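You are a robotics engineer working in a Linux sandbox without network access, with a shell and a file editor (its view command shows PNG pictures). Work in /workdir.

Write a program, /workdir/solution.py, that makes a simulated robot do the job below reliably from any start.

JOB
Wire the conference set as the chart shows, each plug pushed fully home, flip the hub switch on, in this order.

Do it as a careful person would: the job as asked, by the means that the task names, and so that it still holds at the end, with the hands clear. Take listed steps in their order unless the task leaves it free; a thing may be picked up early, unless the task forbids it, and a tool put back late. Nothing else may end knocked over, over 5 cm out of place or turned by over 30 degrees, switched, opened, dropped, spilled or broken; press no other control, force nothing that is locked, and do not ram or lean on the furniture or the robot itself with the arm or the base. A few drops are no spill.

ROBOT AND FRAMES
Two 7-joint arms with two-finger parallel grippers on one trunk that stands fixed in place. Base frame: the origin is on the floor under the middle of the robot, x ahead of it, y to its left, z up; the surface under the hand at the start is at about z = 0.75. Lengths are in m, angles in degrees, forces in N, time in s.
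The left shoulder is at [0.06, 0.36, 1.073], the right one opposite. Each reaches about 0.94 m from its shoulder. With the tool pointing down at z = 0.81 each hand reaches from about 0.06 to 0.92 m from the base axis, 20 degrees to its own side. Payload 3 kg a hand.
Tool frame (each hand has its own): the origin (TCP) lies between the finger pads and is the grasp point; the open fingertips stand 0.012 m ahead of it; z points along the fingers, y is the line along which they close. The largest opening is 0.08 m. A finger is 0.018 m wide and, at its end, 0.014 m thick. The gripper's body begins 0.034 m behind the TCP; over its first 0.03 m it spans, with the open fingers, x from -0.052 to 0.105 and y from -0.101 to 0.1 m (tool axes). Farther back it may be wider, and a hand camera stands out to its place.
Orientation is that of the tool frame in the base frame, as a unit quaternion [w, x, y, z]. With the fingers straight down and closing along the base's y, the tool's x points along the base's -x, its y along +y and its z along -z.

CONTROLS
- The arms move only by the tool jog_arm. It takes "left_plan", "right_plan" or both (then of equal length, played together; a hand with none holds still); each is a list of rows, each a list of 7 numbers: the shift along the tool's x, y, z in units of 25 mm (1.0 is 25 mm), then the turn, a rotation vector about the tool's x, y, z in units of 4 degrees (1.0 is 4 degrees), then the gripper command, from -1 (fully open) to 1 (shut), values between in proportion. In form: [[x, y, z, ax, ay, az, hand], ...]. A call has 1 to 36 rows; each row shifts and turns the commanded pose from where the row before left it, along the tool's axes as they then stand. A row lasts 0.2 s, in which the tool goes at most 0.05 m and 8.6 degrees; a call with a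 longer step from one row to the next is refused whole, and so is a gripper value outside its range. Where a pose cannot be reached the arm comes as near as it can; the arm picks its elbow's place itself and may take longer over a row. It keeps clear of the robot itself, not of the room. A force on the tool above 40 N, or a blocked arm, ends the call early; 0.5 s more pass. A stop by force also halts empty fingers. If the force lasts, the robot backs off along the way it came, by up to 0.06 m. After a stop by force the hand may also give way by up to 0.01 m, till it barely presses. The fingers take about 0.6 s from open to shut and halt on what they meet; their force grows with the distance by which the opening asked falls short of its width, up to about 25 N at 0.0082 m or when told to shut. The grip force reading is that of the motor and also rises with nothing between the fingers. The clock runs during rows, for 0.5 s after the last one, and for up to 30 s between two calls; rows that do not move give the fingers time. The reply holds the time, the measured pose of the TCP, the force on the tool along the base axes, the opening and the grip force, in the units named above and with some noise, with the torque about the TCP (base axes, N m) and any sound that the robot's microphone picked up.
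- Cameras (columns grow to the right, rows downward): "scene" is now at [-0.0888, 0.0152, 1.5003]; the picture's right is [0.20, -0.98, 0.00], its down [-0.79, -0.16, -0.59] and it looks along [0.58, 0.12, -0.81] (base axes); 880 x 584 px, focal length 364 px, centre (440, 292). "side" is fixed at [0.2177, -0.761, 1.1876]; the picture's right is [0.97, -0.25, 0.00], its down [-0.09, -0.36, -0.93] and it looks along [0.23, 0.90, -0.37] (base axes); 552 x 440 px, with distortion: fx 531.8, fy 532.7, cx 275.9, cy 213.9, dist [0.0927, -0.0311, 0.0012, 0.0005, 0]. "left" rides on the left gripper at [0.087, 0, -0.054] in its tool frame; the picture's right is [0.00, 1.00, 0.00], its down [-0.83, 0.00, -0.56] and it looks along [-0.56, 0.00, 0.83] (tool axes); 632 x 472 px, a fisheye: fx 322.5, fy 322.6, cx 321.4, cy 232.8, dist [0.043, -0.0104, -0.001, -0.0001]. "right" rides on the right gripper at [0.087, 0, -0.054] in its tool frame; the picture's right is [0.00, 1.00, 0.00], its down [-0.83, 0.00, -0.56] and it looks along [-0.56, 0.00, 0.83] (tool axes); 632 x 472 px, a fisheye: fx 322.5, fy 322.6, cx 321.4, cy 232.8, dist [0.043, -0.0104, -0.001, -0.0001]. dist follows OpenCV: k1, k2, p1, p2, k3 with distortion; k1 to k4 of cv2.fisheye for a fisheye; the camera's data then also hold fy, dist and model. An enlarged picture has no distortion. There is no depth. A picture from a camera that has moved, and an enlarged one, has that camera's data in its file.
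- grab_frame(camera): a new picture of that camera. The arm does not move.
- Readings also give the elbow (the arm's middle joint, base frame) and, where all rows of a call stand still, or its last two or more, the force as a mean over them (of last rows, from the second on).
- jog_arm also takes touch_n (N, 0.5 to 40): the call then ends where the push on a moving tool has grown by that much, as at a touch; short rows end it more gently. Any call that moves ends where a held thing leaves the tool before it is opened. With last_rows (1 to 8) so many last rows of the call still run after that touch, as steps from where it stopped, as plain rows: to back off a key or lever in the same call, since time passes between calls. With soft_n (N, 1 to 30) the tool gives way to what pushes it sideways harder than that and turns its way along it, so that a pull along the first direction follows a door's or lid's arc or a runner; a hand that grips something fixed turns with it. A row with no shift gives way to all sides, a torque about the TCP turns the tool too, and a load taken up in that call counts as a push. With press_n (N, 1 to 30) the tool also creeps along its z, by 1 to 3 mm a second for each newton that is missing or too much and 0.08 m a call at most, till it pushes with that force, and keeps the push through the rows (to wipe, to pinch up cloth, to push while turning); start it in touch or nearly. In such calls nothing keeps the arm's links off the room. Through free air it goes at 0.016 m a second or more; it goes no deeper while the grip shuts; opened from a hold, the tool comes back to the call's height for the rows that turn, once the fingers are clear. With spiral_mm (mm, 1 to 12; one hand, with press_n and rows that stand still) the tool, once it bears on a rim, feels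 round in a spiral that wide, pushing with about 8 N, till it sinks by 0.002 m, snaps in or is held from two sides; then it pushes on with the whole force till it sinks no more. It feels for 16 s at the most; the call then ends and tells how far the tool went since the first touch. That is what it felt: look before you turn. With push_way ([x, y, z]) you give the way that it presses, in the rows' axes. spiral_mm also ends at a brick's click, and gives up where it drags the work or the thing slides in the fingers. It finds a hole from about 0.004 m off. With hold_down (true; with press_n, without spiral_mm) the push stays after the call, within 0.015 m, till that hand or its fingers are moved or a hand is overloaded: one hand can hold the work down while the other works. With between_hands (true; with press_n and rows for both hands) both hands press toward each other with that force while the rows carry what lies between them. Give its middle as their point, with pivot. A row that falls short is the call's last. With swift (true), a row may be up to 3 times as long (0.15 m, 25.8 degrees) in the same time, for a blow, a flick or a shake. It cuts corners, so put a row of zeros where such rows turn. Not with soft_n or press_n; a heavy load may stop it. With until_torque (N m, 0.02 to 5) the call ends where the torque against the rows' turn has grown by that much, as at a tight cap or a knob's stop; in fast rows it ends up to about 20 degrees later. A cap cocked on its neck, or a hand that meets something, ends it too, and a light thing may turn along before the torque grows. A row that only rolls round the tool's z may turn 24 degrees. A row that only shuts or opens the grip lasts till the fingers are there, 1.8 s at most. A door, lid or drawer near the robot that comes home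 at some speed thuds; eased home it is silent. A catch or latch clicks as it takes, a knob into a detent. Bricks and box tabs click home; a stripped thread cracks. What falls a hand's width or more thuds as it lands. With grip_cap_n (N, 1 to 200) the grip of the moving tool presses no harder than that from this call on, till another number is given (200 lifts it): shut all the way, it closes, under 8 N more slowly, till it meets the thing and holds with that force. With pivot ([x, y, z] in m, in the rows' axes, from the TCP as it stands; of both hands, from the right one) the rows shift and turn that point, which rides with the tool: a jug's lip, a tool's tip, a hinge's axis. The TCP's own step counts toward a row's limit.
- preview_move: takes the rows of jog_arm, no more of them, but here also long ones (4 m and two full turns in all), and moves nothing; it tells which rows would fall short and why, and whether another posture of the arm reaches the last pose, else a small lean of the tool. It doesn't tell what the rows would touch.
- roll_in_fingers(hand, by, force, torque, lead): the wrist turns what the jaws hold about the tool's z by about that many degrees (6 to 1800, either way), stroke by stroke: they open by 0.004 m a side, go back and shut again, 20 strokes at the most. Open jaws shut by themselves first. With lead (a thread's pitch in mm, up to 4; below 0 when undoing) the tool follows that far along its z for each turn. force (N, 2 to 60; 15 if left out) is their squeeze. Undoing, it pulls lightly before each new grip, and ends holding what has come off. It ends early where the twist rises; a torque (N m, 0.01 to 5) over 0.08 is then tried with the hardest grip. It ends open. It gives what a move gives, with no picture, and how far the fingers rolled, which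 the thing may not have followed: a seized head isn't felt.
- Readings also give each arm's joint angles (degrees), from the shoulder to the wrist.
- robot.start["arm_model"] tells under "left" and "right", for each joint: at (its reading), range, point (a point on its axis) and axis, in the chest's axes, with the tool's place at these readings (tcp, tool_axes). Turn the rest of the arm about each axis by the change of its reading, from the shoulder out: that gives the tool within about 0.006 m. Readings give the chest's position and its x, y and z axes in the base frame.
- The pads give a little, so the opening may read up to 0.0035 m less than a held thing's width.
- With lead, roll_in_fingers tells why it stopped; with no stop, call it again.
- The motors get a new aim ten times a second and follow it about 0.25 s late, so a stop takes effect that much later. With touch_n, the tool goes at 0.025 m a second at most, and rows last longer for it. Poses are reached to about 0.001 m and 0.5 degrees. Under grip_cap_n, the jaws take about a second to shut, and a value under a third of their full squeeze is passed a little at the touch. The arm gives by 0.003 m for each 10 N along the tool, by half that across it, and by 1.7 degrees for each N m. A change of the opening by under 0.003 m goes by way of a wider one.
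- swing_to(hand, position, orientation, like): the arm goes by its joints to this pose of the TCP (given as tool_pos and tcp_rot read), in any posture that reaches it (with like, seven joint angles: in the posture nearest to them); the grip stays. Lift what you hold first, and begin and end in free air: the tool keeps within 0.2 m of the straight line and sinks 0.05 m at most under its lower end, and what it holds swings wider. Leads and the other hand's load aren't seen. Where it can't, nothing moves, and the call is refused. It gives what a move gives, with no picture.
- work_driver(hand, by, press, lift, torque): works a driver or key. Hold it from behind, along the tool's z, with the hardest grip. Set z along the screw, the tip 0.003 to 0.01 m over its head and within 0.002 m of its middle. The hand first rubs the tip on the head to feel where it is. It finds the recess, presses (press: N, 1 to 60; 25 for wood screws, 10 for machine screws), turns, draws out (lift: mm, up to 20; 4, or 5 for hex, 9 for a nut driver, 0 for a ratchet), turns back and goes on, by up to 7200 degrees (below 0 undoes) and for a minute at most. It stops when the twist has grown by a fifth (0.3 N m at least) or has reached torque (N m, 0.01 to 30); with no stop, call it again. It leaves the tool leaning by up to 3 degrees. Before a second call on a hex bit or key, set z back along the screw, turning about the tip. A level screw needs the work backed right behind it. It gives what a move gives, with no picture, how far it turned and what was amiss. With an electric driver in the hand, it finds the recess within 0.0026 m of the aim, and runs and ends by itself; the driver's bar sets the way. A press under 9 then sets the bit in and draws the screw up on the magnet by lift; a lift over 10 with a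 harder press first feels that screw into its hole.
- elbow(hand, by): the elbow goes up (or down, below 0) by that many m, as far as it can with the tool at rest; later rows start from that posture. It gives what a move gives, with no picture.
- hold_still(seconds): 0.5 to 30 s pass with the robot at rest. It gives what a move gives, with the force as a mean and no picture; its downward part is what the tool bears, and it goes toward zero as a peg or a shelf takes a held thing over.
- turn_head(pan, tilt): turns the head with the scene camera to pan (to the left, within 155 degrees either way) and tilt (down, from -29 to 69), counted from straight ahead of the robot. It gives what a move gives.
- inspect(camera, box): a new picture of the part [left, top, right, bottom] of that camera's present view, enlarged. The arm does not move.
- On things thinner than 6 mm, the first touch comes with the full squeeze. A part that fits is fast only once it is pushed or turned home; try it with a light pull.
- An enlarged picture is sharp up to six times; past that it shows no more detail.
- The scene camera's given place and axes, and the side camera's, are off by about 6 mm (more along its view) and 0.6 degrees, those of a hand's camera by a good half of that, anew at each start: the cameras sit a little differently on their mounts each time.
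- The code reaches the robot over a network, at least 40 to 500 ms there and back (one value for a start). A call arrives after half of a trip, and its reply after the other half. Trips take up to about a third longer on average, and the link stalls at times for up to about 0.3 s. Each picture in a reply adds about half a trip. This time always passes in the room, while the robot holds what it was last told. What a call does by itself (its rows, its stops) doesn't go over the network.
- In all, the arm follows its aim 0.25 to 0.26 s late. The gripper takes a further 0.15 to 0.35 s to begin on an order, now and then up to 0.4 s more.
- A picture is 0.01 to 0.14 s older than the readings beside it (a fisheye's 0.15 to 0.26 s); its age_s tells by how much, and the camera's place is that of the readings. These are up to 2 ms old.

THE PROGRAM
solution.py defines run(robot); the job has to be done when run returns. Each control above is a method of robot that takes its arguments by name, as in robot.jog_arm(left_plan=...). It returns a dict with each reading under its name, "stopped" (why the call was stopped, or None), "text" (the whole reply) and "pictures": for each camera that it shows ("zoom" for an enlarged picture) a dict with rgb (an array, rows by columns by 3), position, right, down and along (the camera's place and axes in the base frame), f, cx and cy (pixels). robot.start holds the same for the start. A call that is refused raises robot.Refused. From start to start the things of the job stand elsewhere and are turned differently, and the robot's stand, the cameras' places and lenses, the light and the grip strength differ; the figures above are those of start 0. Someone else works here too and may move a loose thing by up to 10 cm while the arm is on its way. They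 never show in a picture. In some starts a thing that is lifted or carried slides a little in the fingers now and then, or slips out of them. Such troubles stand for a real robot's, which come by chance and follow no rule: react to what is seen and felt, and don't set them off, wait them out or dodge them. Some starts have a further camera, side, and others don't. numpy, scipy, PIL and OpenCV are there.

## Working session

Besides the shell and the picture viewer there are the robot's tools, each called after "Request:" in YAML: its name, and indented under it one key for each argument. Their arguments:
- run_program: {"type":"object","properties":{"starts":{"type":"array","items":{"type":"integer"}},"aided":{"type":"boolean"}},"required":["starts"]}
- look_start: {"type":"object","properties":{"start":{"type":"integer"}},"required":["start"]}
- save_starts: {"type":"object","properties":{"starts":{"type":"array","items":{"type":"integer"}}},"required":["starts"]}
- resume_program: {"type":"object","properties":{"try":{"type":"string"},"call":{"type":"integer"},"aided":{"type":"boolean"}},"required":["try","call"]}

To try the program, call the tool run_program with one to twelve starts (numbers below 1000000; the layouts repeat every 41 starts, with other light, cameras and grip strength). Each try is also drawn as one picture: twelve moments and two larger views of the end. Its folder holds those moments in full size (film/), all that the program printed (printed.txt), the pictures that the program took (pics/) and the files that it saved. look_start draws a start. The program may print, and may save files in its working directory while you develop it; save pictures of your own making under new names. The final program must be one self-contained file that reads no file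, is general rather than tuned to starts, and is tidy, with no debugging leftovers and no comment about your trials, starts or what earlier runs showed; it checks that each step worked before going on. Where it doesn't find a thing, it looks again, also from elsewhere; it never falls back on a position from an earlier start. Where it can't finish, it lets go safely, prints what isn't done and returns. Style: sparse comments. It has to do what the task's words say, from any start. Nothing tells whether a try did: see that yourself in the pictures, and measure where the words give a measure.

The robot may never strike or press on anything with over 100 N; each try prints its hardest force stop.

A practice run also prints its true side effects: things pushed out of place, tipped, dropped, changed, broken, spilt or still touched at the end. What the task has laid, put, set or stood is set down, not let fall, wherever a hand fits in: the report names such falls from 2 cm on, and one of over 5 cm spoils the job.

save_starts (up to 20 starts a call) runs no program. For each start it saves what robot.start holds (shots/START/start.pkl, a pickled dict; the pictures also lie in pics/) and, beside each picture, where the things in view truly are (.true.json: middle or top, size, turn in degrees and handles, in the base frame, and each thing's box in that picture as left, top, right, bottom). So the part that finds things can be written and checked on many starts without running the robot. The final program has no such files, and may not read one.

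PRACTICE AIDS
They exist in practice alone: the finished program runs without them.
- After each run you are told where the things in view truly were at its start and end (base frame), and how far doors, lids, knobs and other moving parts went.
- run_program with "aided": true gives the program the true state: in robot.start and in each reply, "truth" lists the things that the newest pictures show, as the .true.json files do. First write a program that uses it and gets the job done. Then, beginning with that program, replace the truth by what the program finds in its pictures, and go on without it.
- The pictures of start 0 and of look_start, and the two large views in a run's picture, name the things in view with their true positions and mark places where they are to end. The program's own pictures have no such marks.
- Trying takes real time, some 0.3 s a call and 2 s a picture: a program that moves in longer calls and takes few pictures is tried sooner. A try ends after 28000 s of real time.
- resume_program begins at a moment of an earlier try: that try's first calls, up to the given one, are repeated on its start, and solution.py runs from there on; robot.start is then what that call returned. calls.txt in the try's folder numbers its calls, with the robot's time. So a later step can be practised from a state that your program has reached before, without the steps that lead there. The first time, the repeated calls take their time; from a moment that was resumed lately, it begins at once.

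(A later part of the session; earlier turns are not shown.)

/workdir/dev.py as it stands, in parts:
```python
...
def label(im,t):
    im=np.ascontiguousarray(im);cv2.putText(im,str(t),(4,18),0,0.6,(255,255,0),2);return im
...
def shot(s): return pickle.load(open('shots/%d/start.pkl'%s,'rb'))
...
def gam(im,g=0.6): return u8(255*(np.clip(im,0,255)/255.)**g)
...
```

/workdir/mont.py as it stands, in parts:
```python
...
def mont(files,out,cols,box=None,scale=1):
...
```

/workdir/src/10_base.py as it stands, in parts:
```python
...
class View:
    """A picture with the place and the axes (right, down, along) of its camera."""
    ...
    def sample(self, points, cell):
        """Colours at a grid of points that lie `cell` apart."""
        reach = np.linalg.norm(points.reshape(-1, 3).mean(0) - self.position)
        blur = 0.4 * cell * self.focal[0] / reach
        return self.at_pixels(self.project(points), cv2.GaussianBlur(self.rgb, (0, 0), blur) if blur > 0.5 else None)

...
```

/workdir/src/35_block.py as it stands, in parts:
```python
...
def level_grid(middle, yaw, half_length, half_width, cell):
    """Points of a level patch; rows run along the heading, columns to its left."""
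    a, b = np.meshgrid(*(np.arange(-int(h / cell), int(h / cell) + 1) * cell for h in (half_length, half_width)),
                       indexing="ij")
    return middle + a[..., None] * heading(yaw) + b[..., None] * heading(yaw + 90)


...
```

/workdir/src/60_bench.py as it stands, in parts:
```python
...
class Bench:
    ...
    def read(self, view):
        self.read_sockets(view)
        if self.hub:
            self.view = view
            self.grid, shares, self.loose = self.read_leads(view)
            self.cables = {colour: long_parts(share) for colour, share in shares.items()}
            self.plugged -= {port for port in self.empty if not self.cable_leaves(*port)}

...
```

```bash
cd /workdir && cat src/70_plan.py src/75_switch.py
```

```text
CABLE_LENGTH = 0.44
REACH = 0.78
CARRY_HEIGHT = TABLE + 0.075
SAFE_HEIGHT = TABLE + 0.23
# The hand leans back from tall devices, and then holds a plug farther behind its front.
HOLDS = {0: 18 * MM, 8: 22 * MM, 14: 24 * MM, 20: 26 * MM, 25: 30 * MM}

# place and axes are the tool's; it comes down at place + entry and slides in from there, pushing strands aside.
# hold is the tool's place from the plug's front; a grip on the cable has none and serves to tow the plug.
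# A grip without a socket serves to lay the plug down elsewhere.
Grip = namedtuple("Grip", "arm colour socket place axes pitch width lift hold style entry posture", defaults=(None, None))


def hand_points(width):
    """Points on the fingers, the gripper's body with its box and its camera, and the wrist, in the tool frame."""
    inner = width / 2 / MM
    turn = np.arange(8) * np.pi / 4
    return MM * np.vstack([
        box_corners((-9, 9), (-inner - 14, inner + 14), (10, -6)),
        box_corners((-11, 11), (-inner - 26, inner + 26), [-21]),
        *(box_corners((-30 + abs(y) / 13, 0, 30 - abs(y) / 13), [y], (-34, -60, -100)) for y in np.linspace(-104, 104, 15)),
        box_corners([-52], (-21, 0, 21), (-48, -69, -90)),
        box_corners((70, 105), (-25, 0, 25), (-42, -70)),
        [(48 * np.cos(t), 48 * np.sin(t), z) for t in turn for z in (-125, -170)]])


def clearance(bench, place, axes, width, near=0.27):
    points = place + hand_points(width) @ axes.T
    gaps = [bench.wall - points[:, 1].max()]
    for origin, box_axes, box in bench.solids():
        if np.linalg.norm(origin[:2] - place[:2]) < near:
            beyond = np.abs((points - origin) @ box_axes - box.mean(1)) - np.ptp(box, axis=1) / 2
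            gaps.append(beyond.max(1).min())
    return min(gaps)


def stretch(arm, point, yaw, pitch):
    """How far out the wrist is for this pose; infinite where the last joint can't turn so far."""
    out = point - 0.2 * tool_axes(yaw, pitch)[:, 2] - [0.06, 0.36 * arm.sign, 0]
    twist = arm.sign * (yaw - np.degrees(np.arctan2(out[1], out[0])))
    return np.hypot(out[0], out[1]) if -190 < twist < 105 and abs(yaw) < 150 else np.inf


def backed_off(bench, place, axes):
    """The place, drawn away from the wall and the devices till the hand has room."""
    place = np.minimum(place, [np.inf, bench.wall - 0.115, np.inf])
    for _ in range(12):
        place[0] -= 5 * MM * (clearance(bench, place, axes, 0.02) < 0.01)
    return place


def lift_path(bench, grip):
    """Back out from under any strand, up, and round till the plug faces ahead."""
    out = grip.place + at_height(grip.entry, 5 * MM)
    raised, ahead = at_height(out, CARRY_HEIGHT), tool_axes(0, grip.pitch)
    return [(out, grip.axes), (raised, grip.axes), (backed_off(bench, np.minimum(raised, [0.49, 1, 1]), ahead), ahead)]


def sight_path(bench, grip, socket, side):
    """To where the hand camera sees a socket past the held plug."""
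    axes = tool_axes(0, grip.pitch)
    place = backed_off(bench, at_height(socket.point + [-0.064, 0.045 * side, 0], TABLE + (110 + grip.pitch) * MM), axes)
    return [(place - [0.025, 0, 0.01 + grip.pitch * MM], axes), (place, axes)]


def near_side(bench, grip, socket):
    return 1 if grip.place[1] > socket.point[1] and socket.point[1] < bench.wall - 0.16 else -1


def entry_path(grip, socket):
    """To where the held plug's pin stands just before a socket."""
    way, axes = heading(socket.yaw), tool_axes(socket.yaw, grip.pitch)
    start = socket.point + frame(socket.yaw) @ grip.hold - (KINDS[grip.colour].pin + 5) * MM * way
    return [(start - 0.01 * way + 0.025 * UP, axes), (start, axes)]


def route(bench, grip):
    """The poses that a grip commits the arm to."""
    path = [(at_height(grip.place, SAFE_HEIGHT), grip.axes), (grip.place, grip.axes)] + lift_path(bench, grip)
    if grip.socket:
        path += sight_path(bench, grip, grip.socket, near_side(bench, grip, grip.socket)) + entry_path(grip, grip.socket)
    return path


def find_strands(bench, view, colour, plug, drift):
    """Points near a plug where both views allow a strand that the fingers must not catch, and the plug's own cable."""
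    grid = level_grid(plug.point, 0, 0.11, 0.11, MM)
    shares = lead_shares(view, grid, MM)
    axes, kind = frame(plug.yaw), KINDS[colour]
    local = level_grid(np.array([-0.025, 0, 0]), 0, 0.08, 0.07, 2 * MM).reshape(-1, 3)

    def seen(other, height):
        points = at_height(plug.point, TABLE + height * MM) + local @ axes.T
        share = on_grid(shares[other], grid, view.slide_to(points, plug.point[2]))
        return (share > 0.5) & (bench.cable_at(other, points - drift) > 0.5), points

    own = (np.abs(local[:, 1]) < (kind.width / 2 + 5) * MM + 0.3 * np.maximum(-local[:, 0] - 0.03, 0))
    top = (np.abs(local[:, 1]) < (kind.width / 2 - 1) * MM) & (np.abs(local[:, 0]) < HALF_BODY)
    strands = []
    for other in KINDS:
        if other == colour:
            here, points = seen(other, 3)
            strands.append(points[here & ~own & (local[:, 0] < -0.03)])
            cable = local[here & own]
            continue
        highest = 32 if len(bench.open_ends(other)) < 2 else 14 if (seen(other, kind.height)[0] & top).sum() > 3 else 2
        for height in range(2, highest + 1, 6):
            here, points = seen(other, height)
            room = bench.hub.point[0] - points[:, 0]
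            strands.append(points[here & (height <= np.interp(room, [0.1, 0.2], [32, 14]))
                                  & (height >= np.interp(room, [0.05, 0.11], [20, 0]) * (highest > 14))])
    bodies = box_corners(*(np.arange(-h, h + 1, 2) * MM for h in (20, 6, 4)))
    strands += [other.point + drift + bodies @ frame(other.yaw).T for plugs in bench.loose.values() for other in plugs
                if 0.012 < np.linalg.norm(other.point + drift - plug.point) < 0.13]
    return np.vstack(strands), cable


def snagging(strands, place, axes, width):
    """Cost of the strands that the fingers would straddle or press down on coming to this place."""
    local = np.abs((strands - place) @ axes[:, :2]) / MM
    near = ramp(local[:, 0], 13, 9) * (strands[:, 2] > place[2] - 13.5 * MM)
    beyond = local[:, 1] - width / 2 / MM
    return 12 * np.tanh((near * ramp(beyond, 3, 0)).sum() / 4) + 3 * np.tanh((near * ramp(beyond, 17, 13)).sum() / 60)


def seating_cost(bench, arm, colour, end, pitch):
    """How badly the hand, leaning so, fits in once the plug is home and has pushed the device back to the rail."""
    socket, pushed = bench.socket(colour, end), copy(bench)
    socket, pushed.devices = socket._replace(point=np.r_[bench.rear, socket.point[1:]]), dict(bench.devices)
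    pushed.set_socket(colour, end, socket)
    seat = socket.point - HOLDS[pitch] * heading(socket.yaw) + 9 * MM * UP
    out = stretch(arm, seat, socket.yaw, pitch)
    own, others = (clearance(pushed, seat, tool_axes(socket.yaw, pitch), 0.01, near) for near in (0.05, 0.27))
    if out > REACH or own < MM:
        return np.inf
    return 2 * out + 3 * ramp(others, 6 * MM, 0) + 3 * ramp(others, 0, -20 * MM)


def grip_poses(bench, arm, colour, plug, end, cable):
    """Cost and grip for each way of setting the fingers on a plug, or on its cable, that the room allows."""
    kind = KINDS[colour]
    uses = [(8, None, pitch) for pitch in (0, 8, 20)]
    uses += [(seating_cost(bench, arm, colour, end, pitch), bench.socket(colour, end), pitch) for pitch in HOLDS if end]
    ways = [(cost + pitch / 15 + abs(turn) / 8 + abs(roll) / 5 + lift / 3, goal, HOLDS[pitch], 0, turn, pitch, roll, lift)
            for cost, goal, pitch in uses if cost < np.inf
            for turn, roll, lift in product((0, -10, 10, -20, 20), (0, -8, 8), (0, 5)) if pitch < 20 or not lift]
    for back in (0.05, 0.065, 0.08):
        beside = cable[np.abs(cable[:, 0] + back - HALF_BODY) < 5 * MM, 1]
        if len(beside) > 3:
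            ways += [(8 + 30 * back + abs(np.sin(np.radians(turn))) + abs(turn) / 90, None, back, np.median(beside),
                      turn, 0, 0, 0) for turn in (0, -35, 35, 180, -145, 145)]
    for cost, goal, back, aside, turn, pitch, roll, lift in ways:
        yaw, tow = wrap(plug.yaw + turn), back > 0.04
        width = ((12 if tow else kind.width + 7) + 18 * abs(np.sin(np.radians(turn)))) / abs(np.cos(np.radians(turn))) * MM
        upright = frame(yaw, 0, roll)
        axes = upright @ tool_axes(0, pitch)
        tilt = abs(np.sin(np.radians(roll)))
        height = tip_depth(pitch) + lift * MM + (width / 2 + 0.01) * tilt
        middle = at_height(plug.point + frame(plug.yaw) @ [HALF_BODY - back, aside, 0], arm.table + kind.height / 2 * MM)
        place = middle + upright[:, 2] * (arm.table + height - middle[2]) / upright[2, 2]
        out = stretch(arm, place, yaw, pitch)
        if out < REACH and (gap := clearance(bench, place, axes, width)) > -2 * MM:
            yield cost + 4 * ramp(gap, 8 * MM, -2 * MM) + out, Grip(
                arm, colour, goal, place, axes, pitch, width, lift * MM,
                None if tow else np.array([-back, 0, height - (kind.height + kind.width * tilt) / 2 * MM]),
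                (goal is None, back, lift, turn))


def tip_depth(pitch):
    """How far the fingertips stand below the tool's origin."""
    return (12.3 * np.cos(np.radians(pitch)) + 8 * np.sin(np.radians(pitch))) * MM


def best_grip(bench, arms, colour, plug, end, failed, strands=None, cable=None):
    """The cheapest grip; without a close look at the strands, the cable is taken to be straight and free."""
    if cable is None:
        cable = np.outer(np.arange(-0.09, 0, 2 * MM), [1, 0, 0])
    entries = [(0, 0)]
    if strands is not None:
        entries += [(along, 0) for along in (-12, 12, -24, 24, -36, 36)]
        entries += [(0, side * aside) for side in (-1, 1) for aside in (5, 10, 16, 23, 30)]
    options = []
    for arm in arms:
        for cost, grip in grip_poses(bench, arm, colour, plug, end, cable):
            for along, aside in entries if grip.hold is not None else entries[:1]:
                rise = (KINDS[colour].height + 1.5 if aside else 5 if along else 0) * MM
                entry = frame(plug.yaw) @ [along * MM, aside * MM, max(rise - grip.lift, 0)]
                style = grip.style + (np.sign(along), np.sign(aside))
                total = cost + 2.5 * failed[style] + 2 * failed[grip.socket is None, grip.hold is None]
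                if strands is not None:
                    total += snagging(strands, grip.place + entry, grip.axes, grip.width)
                if along or aside:
                    low = strands[strands[:, 2] < TABLE + min(rise, 10 * MM)]
                    total += 1.2 + abs(along) / 30 + abs(aside) / 12 + snagging(low, grip.place, grip.axes, grip.width) / 3
                options.append((total, grip._replace(entry=entry, style=style)))
    postures, best, least = {}, None, np.inf
    for cost, grip in sorted(options, key=lambda option: option[0]):
        if cost > least:
            break
        if grip.entry.any() and clearance(bench, grip.place + grip.entry, grip.axes, grip.width) < 2 * MM:
            continue
        key = grip.arm.side, grip.socket is None, grip.pitch, grip.style[3]
        if key not in postures:
            postures[key] = grip.arm.linkage.easiest_posture(route(bench, grip), bench.wall)
        strain, posture = postures[key]
        if cost + strain < least:
            best, least = grip._replace(posture=posture), cost + strain
    return best


def wired_loop(bench, colour):
    """Roughly where a lead will lie with both its plugs in."""
    ends = [bench.socket(colour, end) or Sighting(bench.hub.point + [0, BLOCK_SLOT, 0], 0, 0) for end in ENDS]
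    t = np.linspace(0, 1, 60)[:, None]
    for bulge in np.arange(0.05, 0.4, 0.01):
        a, b, c, d = (end.point - out * heading(end.yaw) for end, out in zip(
            (ends[0], ends[0], ends[1], ends[1]), 0.037 + np.array([0, bulge, bulge, 0])))
        loop = ((1 - t) ** 3 * a + 3 * t * (1 - t) * ((1 - t) * b + t * c) + t ** 3 * d)[:, :2]
        if np.linalg.norm(np.diff(loop, axis=0), axis=1).sum() > CABLE_LENGTH - 0.03:
            break
    return loop.astype(np.float32)


def lead_order(bench, colours):
    """The order in which wired leads least cover, or fence in, the plugs of later ones."""
    harm = Counter()
    for first, later in permutations(colours, 2):
        loop = wired_loop(bench, first)
        depths = [cv2.pointPolygonTest(loop, tuple(plug.point[:2]), True) for plug in bench.loose[later]]
        linked = sum(depth > 0 for depth in depths) == 1
        harm[first, later] = (sum(ramp(abs(depth), 0.04, 0.015) for depth in depths)
                              + 0.5 * linked * abs(KINDS[first].slot - KINDS[later].slot))
    # Plugging a tall device pushes it back to the rail, out of the way of the hand at its neighbours.
    for first, tall in (("blue", "green"), ("red", "white"), ("black", "white")):
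        harm[first, tall] += 40 * (bench.rear - bench.devices.get(tall, bench.hub).point[0])
    return min(permutations(colours), key=lambda order: sum(
        harm[first, later] for i, first in enumerate(order) for later in order[i + 1:]))


def next_end(bench, colour):
    """Which end to wire with which plug, so that the lead neither crosses itself nor covers its other plug."""
    ends, plugs = bench.open_ends(colour), bench.loose[colour]
    if len(ends) == 1 or len(plugs) == 1:
        return ends[0], plugs[0]
    ends.sort(key=lambda end: bench.socket(colour, end).point[1])
    plugs = sorted(plugs, key=lambda plug: plug.point[1])
    spans = [side * (bench.socket(colour, end).point[1] - other.point[1])
             for side, end, other in zip((-1, 1), ends, plugs[::-1])]
    first = np.argmin(spans) if min(spans) > 0.06 else np.argmax(spans)
    return ends[first], plugs[first]


def free_spot(bench, arm, colour, wanted, pitch):
    """A place near the wanted one where a plug can lie with room for the fingers."""
    spots = box_corners(np.arange(0.39, 0.481, 0.01), wanted[1] + np.arange(-0.08, 0.081, 0.01), [TABLE + 6 * MM])
    around = spots[:, None] + level_grid(np.zeros(3), 0, 0.03, 0.03, 4 * MM).reshape(-1, 3)
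    costs = sum(bench.cable_at(other, around).mean(1) for other in KINDS if other != colour)
    costs += np.linalg.norm((spots - wanted)[:, :2], axis=1)
    costs += [stretch(arm, spot, 0, pitch) > REACH or spot[1] > bench.wall - 0.12 for spot in spots]
    return spots[costs.argmin()]


SWITCH_PLACE = np.array([36, -54, 32]) * MM
SWITCH_TRAVEL = 12 * MM


def find_slider(view, hub):
    """Middle of the hub's orange slider."""
    grid = level_grid(hub.point + frame(hub.yaw) @ SWITCH_PLACE, hub.yaw, 0.035, 0.04, 0.4 * MM)
    red, green, blue = np.moveaxis(view.sample(grid, 0.4 * MM), -1, 0)
    labels, count = ndimage.label((red > 1.3 * green) & (green > 1.5 * blue) & (green > 0.28 * red) & view.shows(grid))
    sizes = np.bincount(labels.ravel())[1:]
    return grid[labels == 1 + sizes.argmax()].mean(0) if count and sizes.max() > 300 else None
```

```bash
cd /workdir && cat src/80_job.py src/rec.py; cat dev.py t2.py tr.sh hold.py mont.py
```

```text
TRIES = 7
HOVER = 0.08
# Where a pin feels for its socket, in mm (ahead, left, up) from where it was seen.
FEELS = np.array([(0, 0, 0), (0, 0, 3), (0, -2.2, 0.5), (0, 2.2, 0.5), (0, 0, -2.8), (0, 0, 6)]) * MM
REST_POSTURE = np.array([0, -30, 0, 127, 0, 84, 0])


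class Job:
    def __init__(self, robot):
        self.robot = robot
        self.arms = [Arm(robot, "left"), Arm(robot, "right")]
        self.bench = Bench(robot)
        self.tries = Counter()
        self.failed = Counter()
        self.switched_on = False

    def rise(self, arm):
        if arm.aim[2] < SAFE_HEIGHT - 0.01:
            arm.go(at_height(arm.aim, SAFE_HEIGHT), step=0.048)

    def rest(self, arm):
        """Takes an empty hand up, out of the head camera's view and the other arm's way."""
        place = np.array([0.45, self.bench.middle + 0.35 * arm.sign, 1.22])
        if np.linalg.norm(arm.aim - place) > 0.03:
            self.rise(arm)
            arm.swing(place, tool_axes(), REST_POSTURE)

    def look(self):
        for arm in self.arms:
            self.rest(arm)
        self.bench.look()

    def hand_view(self, arm):
        return arm.look(np.array([0.48, self.bench.middle + 0.2 * arm.sign, TABLE]), 0.27)

    def look_until(self, found):
        """Looks with the head camera, then with each hand from two places, till found() holds."""
        self.look()
        for x, arm in product((0.45, 0.38), self.arms):
            if found():
                break
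            arm.go([x, self.bench.middle + 0.2 * arm.sign, 1.1], still=2)
            self.bench.read(self.hand_view(arm))
            self.rest(arm)
        return found()

    def prepare(self):
        for arm in self.arms:
            self.rest(arm)
            arm.set_width(0.03)
            arm.calibrate() or arm.calibrate()
        self.bench.look()
        if self.bench.hub:
            self.bench.align([self.hand_view(arm) for arm in self.arms])
        return self.bench.hub or self.look_until(lambda: self.bench.hub)

    def hover(self, grip):
        """Brings the empty hand over a grip, in a posture that suits all that follows."""
        arm, path = grip.arm, route(self.bench, grip)
        here = [(arm.aim, arm.aim_axes), (grip.place + HOVER * UP, grip.axes)]
        if arm.aim[2] > SAFE_HEIGHT or arm.linkage.ease(arm.joints, here + path[1:], self.bench.wall) < EASY:
            self.rise(arm)
            return arm.swing(*path[0], grip.posture) and arm.follow(here[1:], width=grip.width, step=0.048, still=1)
        return True

    def pick_up(self, colour, plug, end):
        """Takes hold of a plug, if it can for that end's socket, or else of its cable; None if the hand stays empty."""
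        grip = best_grip(self.bench, self.arms, colour, plug, end, self.failed)
        if grip is None or not self.hover(grip):
            return None
        arm, kind = grip.arm, KINDS[colour]
        guess = plug._replace(point=at_height(plug.point, arm.table + kind.height / 2 * MM))
        view = arm.look(guess.point - 0.012 * heading(plug.yaw), 0.075)
        plug = fit_plug(view, colour, guess, 12 * MM)
        if plug.score < 0.45:
            return None
        grip = best_grip(self.bench, [arm], colour, plug, end, self.failed,
                         *find_strands(self.bench, view, colour, plug, plug.point - guess.point))
        if grip is None:
            return None
        self.failed.update([grip.style, (grip.socket is None, grip.hold is None)])
        if self.hover(grip) and self.set_fingers(grip):
            arm.set_width(0)
            if grip.hold is None and 2 * MM < arm.opening < 5.5 * MM:
                return grip
            if grip.hold is not None and abs(arm.opening / MM + 1.1 - kind.width) < 1.4:
                raised = arm.position[2] - grip.place[2] - (arm.table + kind.height / 2 * MM - guess.point[2])
                return grip._replace(place=arm.position, hold=grip.hold + raised * UP)
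            arm.set_width(grip.width)
        arm.shift(0.04 * UP, step=0.02)
        return None

    def set_fingers(self, grip):
        """Brings the open fingers down around a plug; tells whether they got low enough."""
        arm = grip.arm
        start = grip.place + grip.entry
        above = at_height(start, grip.place[2] + (0.035 if grip.entry.any() else 0.016 - grip.lift))
        if not arm.follow([(at_height(start, grip.place[2] + 0.05), grip.axes), (above, grip.axes)], grip.width, 0.02):
            return False
        arm.settle(above, UP)
        if grip.entry.any():
            end = at_height(grip.place, start[2])
            if not arm.follow([(start, grip.axes), (end, grip.axes)], step=0.005, touch_n=5):
                return False
            arm.settle(end, UP)
        feel = not (arm.felt_table or grip.lift or grip.pitch > 10 or abs(grip.axes[2, 1]) > 0.01)
        heights = np.r_[4, 3, 2, np.arange(1.2, -5 if feel else 1, -0.8)] * MM + grip.place[2]
        touched = not arm.follow([(at_height(arm.aim, z), grip.axes) for z in heights], step=0.003, touch_n=3)
        short = arm.position[2] - grip.place[2] + grip.lift
        if touched:
            if feel and abs(short) < 2.5 * MM:
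                arm.table, arm.felt_table = arm.table + short, True
            arm.shift(MM * UP)
        return short < 7 * MM - grip.pitch * MM / 6

    def holds(self, grip):
        if abs(grip.arm.opening / MM + 1.1 - KINDS[grip.colour].width) > 1.4:
            return False
        grip.arm.look(grip.arm.position, 0.03)
        return True

    def lay_down(self, grip, wanted):
        """Sets a held plug down, or tows one by its cable, on a free spot."""
        arm = grip.arm
        spot = free_spot(self.bench, arm, grip.colour, wanted, grip.pitch)
        axes = tool_axes(0, grip.pitch)
        if grip.hold is None:
            spot = at_height(spot - [0.04, 0, 0], arm.table + 0.03)
            arm.follow([(arm.aim + 8 * MM * UP, arm.aim_axes), (arm.aim + [-0.02, 0, 0.012], arm.aim_axes), (spot, axes)],
                       step=0.012)
        else:
            arm.follow([(at_height(spot, CARRY_HEIGHT), axes), (at_height(spot, arm.table + 0.035), axes)], step=0.02)
        arm.go(at_height(arm.aim, arm.table + 0.013), step=0.003, touch_n=3)
        arm.set_width(grip.width)
        arm.shift(HOVER * UP, step=0.02)

    def sight_socket(self, grip, end):
        """Looks at a socket past the held plug, from one side and then from the other."""
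        arm, guess = grip.arm, self.bench.socket(grip.colour, end)
        guess = guess._replace(point=at_height(guess.point, arm.table + SOCKET_HEIGHT))
        side = near_side(self.bench, grip, guess)
        for side, radius in ((side, 0.06), (-side, 0.08)):
            if not arm.follow(sight_path(self.bench, grip, guess, side), step=0.025, still=1):
                break
            if socket := find_socket(arm.look(guess.point, radius), grip.colour, guess, radius / 3, radius / 3):
                self.bench.set_socket(grip.colour, end, socket)
                return socket
        return None

    def push_home(self, grip, socket, offsets):
        """Pushes the plug at its socket from each offset in turn; it is home once it snaps in."""
        arm, way, path = grip.arm, heading(socket.yaw), entry_path(grip, socket)
        pin, start, arm.snapped = KINDS[grip.colour].pin * MM, path[-1][0], False
        for offset in offsets if arm.follow(path, step=0.02, still=1) else []:
            place = start + frame(socket.yaw) @ offset
            if offset.any():
                place += ((arm.position - start) @ way - 4 * MM) * way
                arm.follow([(arm.aim - 4 * MM * way, arm.aim_axes), (place, path[-1][1])], step=0.005)
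            arm.settle(place, way)
            for _ in range(2):
                if not arm.snapped:
                    arm.shift((pin + 0.025) * way, step=0.002, touch_n=15)
            if arm.snapped or self.pin_is_in(arm, way):
                return arm.snapped or self.push_by_boot(grip, way)
        arm.shift(-(pin + 0.008) * way, step=0.005)
        arm.shift(0.04 * UP - 0.01 * way, step=0.02)
        return False

    def pin_is_in(self, arm, way):
        """A plug that is in its socket can't rise without the device."""
        place = arm.aim
        free = arm.shift(6 * MM * UP - MM * way, step=0.0015, still=3, touch_n=6) and arm.force[2] > -1.6
        arm.go(place, step=0.003)
        return not free

    def push_by_boot(self, grip, way):
        """Takes a new hold behind a plug that is partly in, so that the hand neither cocks it nor meets the device."""
        arm = grip.arm
        arm.set_width((KINDS[grip.colour].width + 6) * MM)
        arm.shift(-((41 + grip.pitch / 6) * MM + grip.hold[0]) * way + (3 * MM - grip.hold[2]) * UP, step=0.01)
        arm.set_width(0)
        for force in (16, 26):
            if arm.opening > 2 * MM and not arm.snapped:
                arm.shift(0.04 * way, step=0.0015, touch_n=force)
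        return arm.snapped or arm.opening > 2 * MM and self.pin_is_in(arm, way)

    def let_go(self, grip, socket):
        arm, way = grip.arm, heading(socket.yaw)
        arm.set_width((KINDS[grip.colour].width + 7) * MM)
        path = [arm.aim + 0.03 * UP - 0.008 * way, arm.aim + 0.06 * UP - 0.03 * way, at_height(arm.aim - 0.06 * way, SAFE_HEIGHT)]
        arm.follow([(place, arm.aim_axes) for place in path], step=0.03)

    def wire_end(self, colour):
        bench = self.bench
        end, plug = next_end(bench, colour)
        grip = self.pick_up(colour, plug, end)
        if grip is None:
            return
        arm, toward = grip.arm, np.clip(bench.socket(colour, end).point[1] - plug.point[1], -0.04, 0.04)
        if grip.hold is None:
            self.lay_down(grip, plug.point + [-0.05, toward, 0])
            return
        arm.follow(lift_path(bench, grip), step=0.02, still=1)
        for offsets in (FEELS[:1], FEELS) if grip.socket and self.holds(grip) else ():
            socket = self.sight_socket(grip, end)
            if socket is None or not self.holds(grip):
                break
            if self.push_home(grip, socket, offsets):
                bench.set_socket(colour, end, socket._replace(
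                    point=at_height(arm.position - frame(socket.yaw) @ grip.hold, socket.point[2])))
                bench.plugged.add((colour, end))
                self.failed.clear()
                self.let_go(grip, socket)
                return
        if arm.opening > 2 * MM:
            self.lay_down(grip, np.array([0.48, arm.position[1] + toward * (grip.socket is None), TABLE]))

    def wire_lead(self, colour):
        bench = self.bench
        while bench.open_ends(colour) and self.tries[colour] < 2 * TRIES:
            self.tries[colour] += 1
            if colour == "black" and colour not in bench.devices:
                self.fetch_block()
            elif (colour in bench.devices and bench.loose[colour]
                  or self.look_until(lambda: colour in bench.devices and bench.loose[colour])):
                self.wire_end(colour)
            else:
                self.tries[colour] += TRIES
            self.look()

    def work(self):
        if not self.prepare():
            return
        while colours := [c for c in KINDS if self.bench.open_ends(c) and self.tries[c] < 2 * TRIES]:
            self.wire_lead(lead_order(self.bench, colours)[0])
        if not any(self.bench.open_ends(colour) for colour in KINDS):
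            self.switch_on()

    def switch_on(self):
        """Slides the switch over with the outside of a finger, so that the hand keeps off the microphones."""
        arm, hub = self.arms[1], self.bench.hub
        for _ in range(4):
            axes, right = tool_axes(hub.yaw, 8), heading(hub.yaw - 90)
            above = hub.point + frame(hub.yaw) @ [-0.03, -0.04, 0.12]
            arm.follow([(at_height(above, SAFE_HEIGHT), axes), (above, axes)], width=0.05, still=1)
            view = arm.look(hub.point + frame(hub.yaw) @ SWITCH_PLACE, 0.05)
            slider = find_slider(view, hub)
            if slider is None:
                continue
            if (slider - hub.point) @ right + SWITCH_PLACE[1] > 0.7 * SWITCH_TRAVEL:
                self.switched_on = True
                return
            start = at_height(slider - 0.05 * right - 0.002 * heading(hub.yaw), arm.table + 0.073)
            arm.follow([(start + 0.04 * UP, axes), (start + 0.015 * UP, axes)], step=0.02)
            if arm.go(start, step=0.004, touch_n=4):
                arm.shift((SWITCH_TRAVEL + 0.012) * right, step=0.002, touch_n=5)
                arm.shift(-0.006 * right)
            arm.shift(0.04 * UP, step=0.02)

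    def sight_block(self, block):
        arm = self.arms[0]
        arm.go([block.point[0] - 0.03, self.bench.middle + 0.35, TABLE + 0.18], tool_axes(), width=0.08, still=1)
        block = find_block(arm.look(block.point, 0.11), block.point, 0.06, block.yaw + np.arange(-40, 41, 5))
        return block if block.score > 0.62 else None

    def rake_block(self, block):
        """Draws the power block sideways from beside the chart, where the hand has no room."""
        arm, axes = self.arms[0], tool_axes(-90, 15)
        extent = np.abs(frame(block.yaw)[1, :2]) @ BLOCK_SIZE[:2] / 2
        hook = block.point + [0.004, -extent - 0.01, 0.002]
        arm.follow([(block.point + [0, 0.03, 0.08], axes), (block.point + [0.004, -0.01, 0.022], axes)], width=0)
        if arm.follow([(hook + 0.02 * UP, axes), (hook, axes)], step=0.005, touch_n=5):
            arm.shift([0, self.bench.middle + 0.31 - hook[1], 0], step=0.005, touch_n=20)
        arm.follow([(arm.position - [0, 0.004, 0], axes), (arm.position + 0.07 * UP, axes)])

    def fetch_block(self):
        """Brings the power block from behind the rail, where no plug fits in, to the end of the row."""
        arm, bench = self.arms[0], self.bench
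        goal = np.array([0.55, bench.middle + BLOCK_SLOT, TABLE + BLOCK_SIZE[2]])
        for colour, plugs in bench.loose.items():
            for plug in plugs:
                if abs(plug.point[1] - goal[1]) < 0.07 and plug.point[0] > goal[0] - 0.082:
                    if grip := self.pick_up(colour, plug, None):
                        if grip.hold is not None:
                            grip.arm.follow(lift_path(bench, grip), step=0.02)
                        self.lay_down(grip, np.array([goal[0] - 0.11, *plug.point[1:]]))
                    return
        middle = np.array([0.74, bench.middle + 0.35, goal[2]])
        block = find_block(bench.head_view(self.robot.grab_frame(camera="scene")["pictures"]["scene"], bench.camera_error),
                           middle, 0.14, np.arange(-60, 61, 5))
        arm.go([0.55, middle[1], TABLE + 0.25])
        block = self.sight_block(block if block.score > 0.55 else Sighting(middle, 0, 0))
        if block and block.point[1] < bench.middle + 0.335:
            self.rake_block(block)
            block = self.sight_block(block._replace(point=block.point + [0, 0.04, 0]))
        if not block or block.point[1] < bench.middle + 0.335:
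            return
        axes = tool_axes(block.yaw, -12)
        arm.follow([(block.point + 0.07 * UP, axes), (block.point + 0.022 * UP, axes)], still=1)
        arm.settle(block.point + 0.022 * UP, UP)
        arm.go(at_height(arm.aim, block.point[2] - 6 * MM), step=0.004, touch_n=6)
        if arm.position[2] < block.point[2] + 2 * MM:
            arm.set_width(0)
            if abs(arm.opening - BLOCK_SIZE[1]) < 3 * MM:
                self.carry_block(goal)
            arm.set_width(0.08)

    def carry_block(self, goal):
        arm, axes = self.arms[0], tool_axes(0, -12)
        arm.follow([(at_height(arm.aim, SAFE_HEIGHT), arm.aim_axes), (at_height(goal + [0.15, 0, 0], SAFE_HEIGHT), axes),
                    (at_height(goal, SAFE_HEIGHT), axes), (goal + 0.01 * UP, axes)], step=0.015)
        arm.shift(-0.03 * UP, step=0.002, touch_n=4)
        arm.set_width(0.08)
        behind = np.array([goal[0] - 0.075, goal[1], TABLE + 0.032])
        axes = tool_axes(0, 5)
        arm.follow([(arm.aim + 0.04 * UP, arm.aim_axes), (behind + 0.06 * UP, axes)], step=0.02)
        arm.go(behind, width=0.03, step=0.015)
        row = self.bench.devices.get("white", self.bench.hub).point[0]
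        arm.go([row - 0.025, *behind[1:]], step=0.005, touch_n=10)
        arm.shift([-0.02, 0, 0.02])

    def finish(self):
        for arm in self.arms:
            if arm.width == 0 and arm.opening > 2 * MM:
                arm.go(at_height(arm.aim, arm.table + 0.013), step=0.005, touch_n=3)
                arm.set_width(min(arm.opening + 0.008, 0.08))
            self.rest(arm)

    def report(self):
        left = [f"{colour} lead at the {end}" for colour in KINDS for end in self.bench.open_ends(colour)]
        left += [] if self.switched_on else ["hub switch"]
        print("Not done: " + ", ".join(left) if left else "All ten plugs are home and the hub is switched on.")


def run(robot):
    job = Job(robot)
    for step in (job.work, job.finish):
        try:
            step()
        except robot.Refused as refusal:
            print("The robot refused a call:", refusal)
    job.report()


import pickle, time, sys, traceback
np.set_printoptions(precision=4,suppress=True,linewidth=200)
LIMIT_S=750;LIMIT_BAD=4
class Abort(Exception): pass
class Rec:
    def __init__(s,robot):
        s.r=robot;s.start=robot.start;s.Refused=robot.Refused;s.last=robot.start;s.log=[];s.n=0;s.t0=time.time();s.moves=[];s.out=open('trace.txt','w');s.states=[];s.grip=None;s.bad=0
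    def note(s,*a): print(*a,file=s.out,flush=True)
    def __getattr__(s,name):
        def f(**kw):
            fr=sys._getframe(1);tag='';col=''
            while fr:
                if isinstance(fr.f_locals.get('self'),Job):
                    if not tag and fr.f_code.co_name!='w': tag=fr.f_code.co_name
                    if not col and fr.f_code.co_name=='wire_lead': col=fr.f_locals['colour']
                fr=fr.f_back
            if s.last['clock']-s.start['clock']>LIMIT_S or s.bad>=LIMIT_BAD: raise Abort()
            try: r=getattr(s.r,name)(**kw);s.n+=1
            except s.Refused as e: s.note('   > refused',name,e);print('REFUSED',s.n,name,str(e)[:100]);raise
            if 'clock' in r and 'left_tool_pos' in r:
                s.last=r;s.moves.append((s.n,name,kw,{k:v for k,v in r.items() if k not in('pictures','truth')}))
                if name in('jog_arm','swing_to'):
                    h=kw.get('hand') or ('left' if 'left_plan' in kw else 'right')
                    extra=[l[:150] for l in r['text'].split('\n') if not l.startswith(('left_','right_','chest','head','clock','stops so','left joints','right joints'))]
                    extra=[('touch' if 'as much as was asked' in l else l) for l in extra]
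                    s.note('#%d'%s.n,r['clock'],h[0],tag,(np.array(r[h+'_tool_pos'])*1000).round(1),'F',r[h+'_wrist_force'],'w',r[h+'_opening'],'%s e%d'%(np.round(r[h+'_joint angles']).astype(int),r[h+'_elbow'][1]*1000) if tag in('rest','sight_socket','hover','wire_end','') or 'press_n' in kw else '',np.round(kw['like']).astype(int) if tag=='hover' and 'like' in kw else '',*extra)
                    if r['stopped'] and 'touch' not in extra and 'press_n' not in kw: print('[STOP',s.n,tag,r['stopped'][31:76].replace('the force on the tool passed its',''),end='] ');s.bad+=0.5*('held' not in r['stopped'])
            for c,p in r.get('pictures',{}).items():
                s.log.append(dict(n=s.n,cam=kw.get('camera'),tag=tag+' '+col,pic={k:v for k,v in p.items() if k!='rgb'},truth=r.get('truth'),grip=s.grip,read={k:v for k,v in s.last.items() if k not in('pictures','truth','text','arm_model')}))
            return r
        return f
def brief(x):
    if isinstance(x,Grip): return 'Grip(%s %s yaw %.0f p%d roll %.0f style %s entry %s hold %s)'%(x.arm.side[0],(x.place[:2]*1000).round(),np.degrees(np.arctan2(-x.axes[0,1],x.axes[1,1])),x.pitch,np.degrees(x.axes[2,1]),[round(float(v),3) for v in x.style[:4]],(x.entry*1000).round(),None if x.hold is None else (x.hold*1000).round(1))
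    if isinstance(x,Sighting): return 'S(%s %.1f %.2f)'%((x.point[:2]*1000).round(1),x.yaw,x.score)
    return str(x)[:100]
REC=None
def traced(f):
    def w(*a,**k):
        r=f(*a,**k);REC.note('   >',f.__name__,*[x for x in a if isinstance(x,str)],brief(r))
        if f.__name__=='pick_up':
            REC.bad+=0.7*(r is None);REC.grip=r and tuple(r._replace(arm=r.arm.side,socket=r.socket and tuple(r.socket)))
            print('%d:%s%s'%(REC.n,a[1][:3],'-' if r is None else '~tow' if r.hold is None else '~relay' if r.socket is None else '~slide' if r.entry.any() else ''),end=' ')
        if f.__name__=='pin_is_in': print('.',end='')
        if f.__name__=='push_home': print('in' if r else 'FAIL',end=' | ');REC.bad+=0.6*(not r)
        if f.__name__ in('push_by_boot','lay_down','fetch_block','look_until'): print(f.__name__,end=' ')
        return r
    return w
for _n in ('best_grip','fit_plug','find_socket','lead_order','find_slider','find_block'): globals()[_n]=traced(globals()[_n])
for _n in ('pick_up','push_home','holds','pin_is_in','push_by_boot','lay_down','fetch_block','look_until'): setattr(Job,_n,traced(getattr(Job,_n)))
_look=Bench.look
def _l(b):
    _look(b);REC.note('   > bench',REC.n,'plugged',len(b.plugged),'empty',len(b.empty),{c:[brief(p) for p in b.loose[c]] for c in KINDS if b.loose[c]} if 0 else [len(b.loose[c]) for c in KINDS])
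    REC.states.append((REC.n,set(b.plugged),b.camera_error,b.hub and tuple(b.hub),{c:tuple(s) for c,s in b.devices.items()}))
Bench.look=_l
def run(robot):
    global REC
    REC=Rec(robot);job=Job(REC)
    try:
        dev_work(job) if 'dev_work' in globals() else job.work()
        job.finish();job.report()
    except Abort: print('ABORT')
    except Exception: traceback.print_exc(file=sys.stdout)
    pickle.dump(dict(log=REC.log,moves=REC.moves,states=REC.states,mounts={a.side:a.mount for a in job.arms}),open('log.pkl','wb'));print('clock',REC.last['clock'],'calls',REC.n)
import pickle,time,glob,os,sys,json
from PIL import Image
from mont import mont
for f in sorted(glob.glob('src/[0-9]*.py')): exec(compile(open(f).read(),f,'exec'))
np.set_printoptions(precision=4,suppress=True,linewidth=200)
def rundir(n): return sorted(glob.glob('runs/%03d_*'%n))[0] if isinstance(n,int) else n
def load(n):
    d=rundir(n);D=pickle.load(open(d+'/log.pkl','rb'))
    fs=[f for f in sorted(glob.glob(d+'/pics/*.png'),key=lambda f:int(os.path.basename(f).split('_')[0])) if not os.path.basename(f).startswith('000')]
    if len(fs)!=len(D['log']): print('pics',len(fs),len(D['log']))
    for q,f in zip(D['log'],fs[-len(D['log']):]): q['file']=f;q['mounts']=D.get('mounts');q['run']=n
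    return D['log']
def rgb(q): return np.array(Image.open(q['file']).convert('RGB'))
def view(q):
    p=dict(q['pic'],rgb=rgb(q));h=q['cam']
    if h not in('left','right'): return View(p)
    R=View(p).axes@MOUNT_AXES.T;m=q['mounts'][h]
    return View(p,np.array(q['read'][h+'_tool_pos'])+R@m[0],R@m[1])
def label(im,t):
    im=np.ascontiguousarray(im);cv2.putText(im,str(t),(4,18),0,0.6,(255,255,0),2);return im
def show(Q,cols=4,scale=0.7,out='v/a.png'):
    mont([label(rgb(q),'%s %s'%(q['n'],q['tag'])) for q in Q],out,cols,scale=scale)
def shot(s): return pickle.load(open('shots/%d/start.pkl'%s,'rb'))
def start_view(S,h):
    p=S['pictures'][h];m=fit_mount(p,S[h+'_opening']) or (MOUNT_PLACE,MOUNT_AXES)
    R=View(p).axes@MOUNT_AXES.T
    return View(p,np.array(S[h+'_tool_pos'])+R@m[0],R@m[1])
def u8(im,g=1): return np.ascontiguousarray(np.clip(im*g,0,255).astype(np.uint8))
def true_plugs(T,c):
    out=[]
    for t in T or []:
        if t['name']==c+' plug':
            yaw=wrap(t['yaw']+90);k=KINDS[c]
            out.append(Sighting(np.array(t['centre'])-(k.pin-9)/2*MM*heading(yaw),yaw,t.get('tilt')))
    return out
def fake_arm(q):
    h=q['cam'];a=Arm.__new__(Arm);a.side=h;a.reply=q['read'];a.mount=q['mounts'][h];return a
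def view(q):
    p=dict(q['pic'],rgb=rgb(q))
    return fake_arm(q).view_of(p) if q['cam'] in('left','right') else View(p)
def gam(im,g=0.6): return u8(255*(np.clip(im,0,255)/255.)**g)
def shim(sh): return u8(np.stack([sh['white']+sh['red']+0.6*sh['black'],sh['white']+sh['green']+0.6*sh['black'],sh['white']+sh['blue']],-1)[::-1,::-1],255)
def scenes(r,lo=0,hi=9999,cols=3,w=500,out='v/a.png',tags=('look','prepare')):
    Q=[q for q in load(r) if q['cam']=='scene' and q['pic']['f']>500 and lo<=q['n']<=hi]
    mont([label(cv2.resize(gam(rgb(q)),None,fx=w/rgb(q).shape[1],fy=w/rgb(q).shape[1],interpolation=cv2.INTER_AREA)[int(w*0.1):],'%s %s'%(q['n'],q['tag'])) for q in Q],out,cols)
exec(open('dev.py').read())
S=shot(2)
class FR: start=S
def mkbench(mid=0.013,x=0.59):
    b=Bench(None);b.hub=Sighting(np.array([x,mid,0.782]),0,1)
    for c,y in dict(black=.39,white=.29,red=.18,blue=-.17,green=-.31).items(): b.devices[c]=Sighting(np.array([x,mid+y,0.782]),0,1)
    return b
arms=[Arm(FR,'left'),Arm(FR,'right')]
if __name__=='__main__':
  for c,end,pts in (('green','device',product((0.40,0.44,0.5),(-0.35,-0.25,-0.15))),('white','device',product((0.40,0.52),(-0.2,-0.05,0.1))),('green','hub',product((0.40,0.52),(-0.3,))),('blue','device',product((0.40,0.52),(0.3,0.1)))):
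    for x,y in pts:
        o=[];t=time.time()
        for yaw in (-35,-10,10,35):
            b=mkbench();g=best_grip(b,arms,c,Sighting(np.array([x,y,0.756]),yaw,1),end,Counter())
            o.append('None' if g is None else '%s p%d t%d %s %.2f %s'%(g.arm.side[0],g.pitch,g.style[3],'S' if g.socket else 'tow' if g.hold is None else 'relay',g.arm.linkage.ease(g.posture,route(b,g),0.53),g.posture[[0,2,4,5]].round().astype(int)))
        print(c,end,x,y,*o,'%.1fs'%(time.time()-t),sep=' | ')
#!/bin/bash
# tr.sh rundir from to
awk -v a=$2 -v b=$3 '/^#/{n=substr($1,2)+0} n>=a && n<=b' runs/$1*/trace.txt | sed -E 's/the (left|right) tool went since the first touch:/went/; s/stopped in row ([0-9]+) \((left|right) hand\):/row\1/; s/the force on the tool passed its limit at/LIMIT/; s/; the commanded pose.*//; s/\(the readings.*//; s/it sank and bears again, or is held from two sides/sank/; s/hardest press of base, trunk or arm so far:/HP/; s/ +/ /g' | cut -c1-200
exec(open('dev.py').read())
for d in sorted(glob.glob('runs/%s*'%sys.argv[1])):
  L=load(d);Q=[q for q in L if q['tag'].startswith('holds')];o=[]
  for q in Q:
    a=fake_arm(q);c=q['tag'].split()[1];P=true_plugs(q['truth'],c)
    if P:
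        p=min(P,key=lambda p:np.linalg.norm(p.point-a.position));e=(p.point-a.position+q['grip'][8])*1000+[14,0,0]
        if np.abs(e).max()>2.5 or abs(p.score-91)>3 or abs(p.yaw)>2: o.append('%d %s %s y%d t%d'%(q['n'],c[:3],e.round(1),p.yaw,p.score))
  print(d,len(Q),*o,sep=' | ')
import sys
from PIL import Image
def mont(files,out,cols,box=None,scale=1):
    ims=[Image.open(f).convert('RGB') if isinstance(f,str) else Image.fromarray(f) for f in files]
    if box: ims=[i.crop(box) for i in ims]
    if scale!=1: ims=[i.resize((int(i.width*scale),int(i.height*scale)),Image.LANCZOS) for i in ims]
    w=max(i.width for i in ims);h=max(i.height for i in ims)
    rows=(len(ims)+cols-1)//cols
    M=Image.new('RGB',(w*cols,h*rows))
    for k,i in enumerate(ims): M.paste(i,((k%cols)*w,(k//cols)*h))
    M.save(out)
```

View /workdir/start0/pics/000_scene.png

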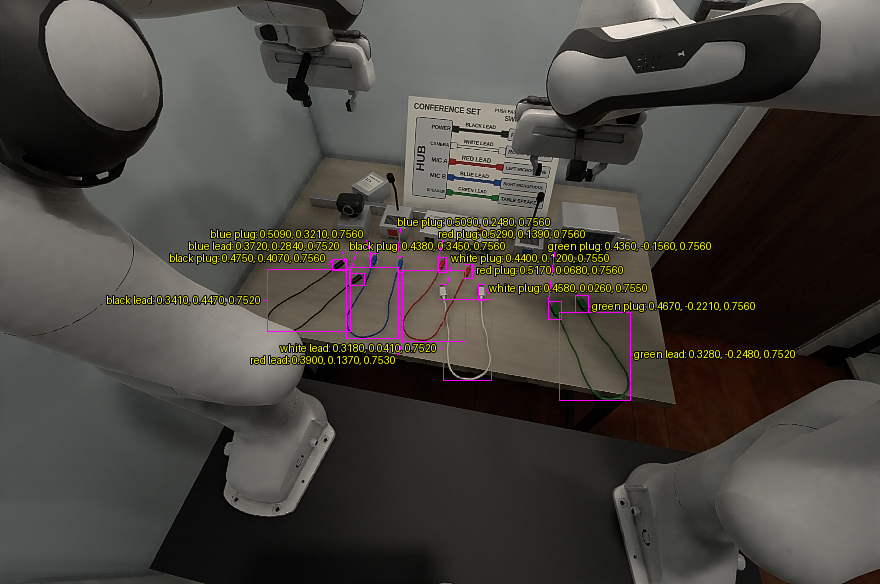

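```bash
cd /workdir && ls runs shots/0 shots/0/pics && cat > t3.py <<'E'
exec(open('dev.py').read())
ims=[]
for s in range(20):
    S=shot(s);v=View(S['pictures']['scene'])
    g=level_grid(np.array([0.44,0.03,0.756]),0,0.2,0.52,0.002)
    im=v.sample(g,0.002)[::-1,::-1]
    ims.append(label(gam(im*110/np.median(im)),s))
mont(ims,'v/a.png',3)
E
python t3.py
```

```text
runs:
002_start0
003_start3
004_start3
005_start3
006_start3
007_start3
007_start7
008_start15
008_start7
009_start41
009_start43
009_start46
009_start50
009_start52
009_start54
009_start56
009_start58
010_start43
011_start43
012_start43
013_start7
014_start7
015_start0
015_start11
015_start44

shots/0:
pics
start.pkl

shots/0/pics:
000_left.json
000_left.png
000_left.true.json
000_right.json
000_right.png
000_right.true.json
000_scene.json
000_scene.png
000_scene.true.json
000_side.json
000_side.png
000_side.true.json
```

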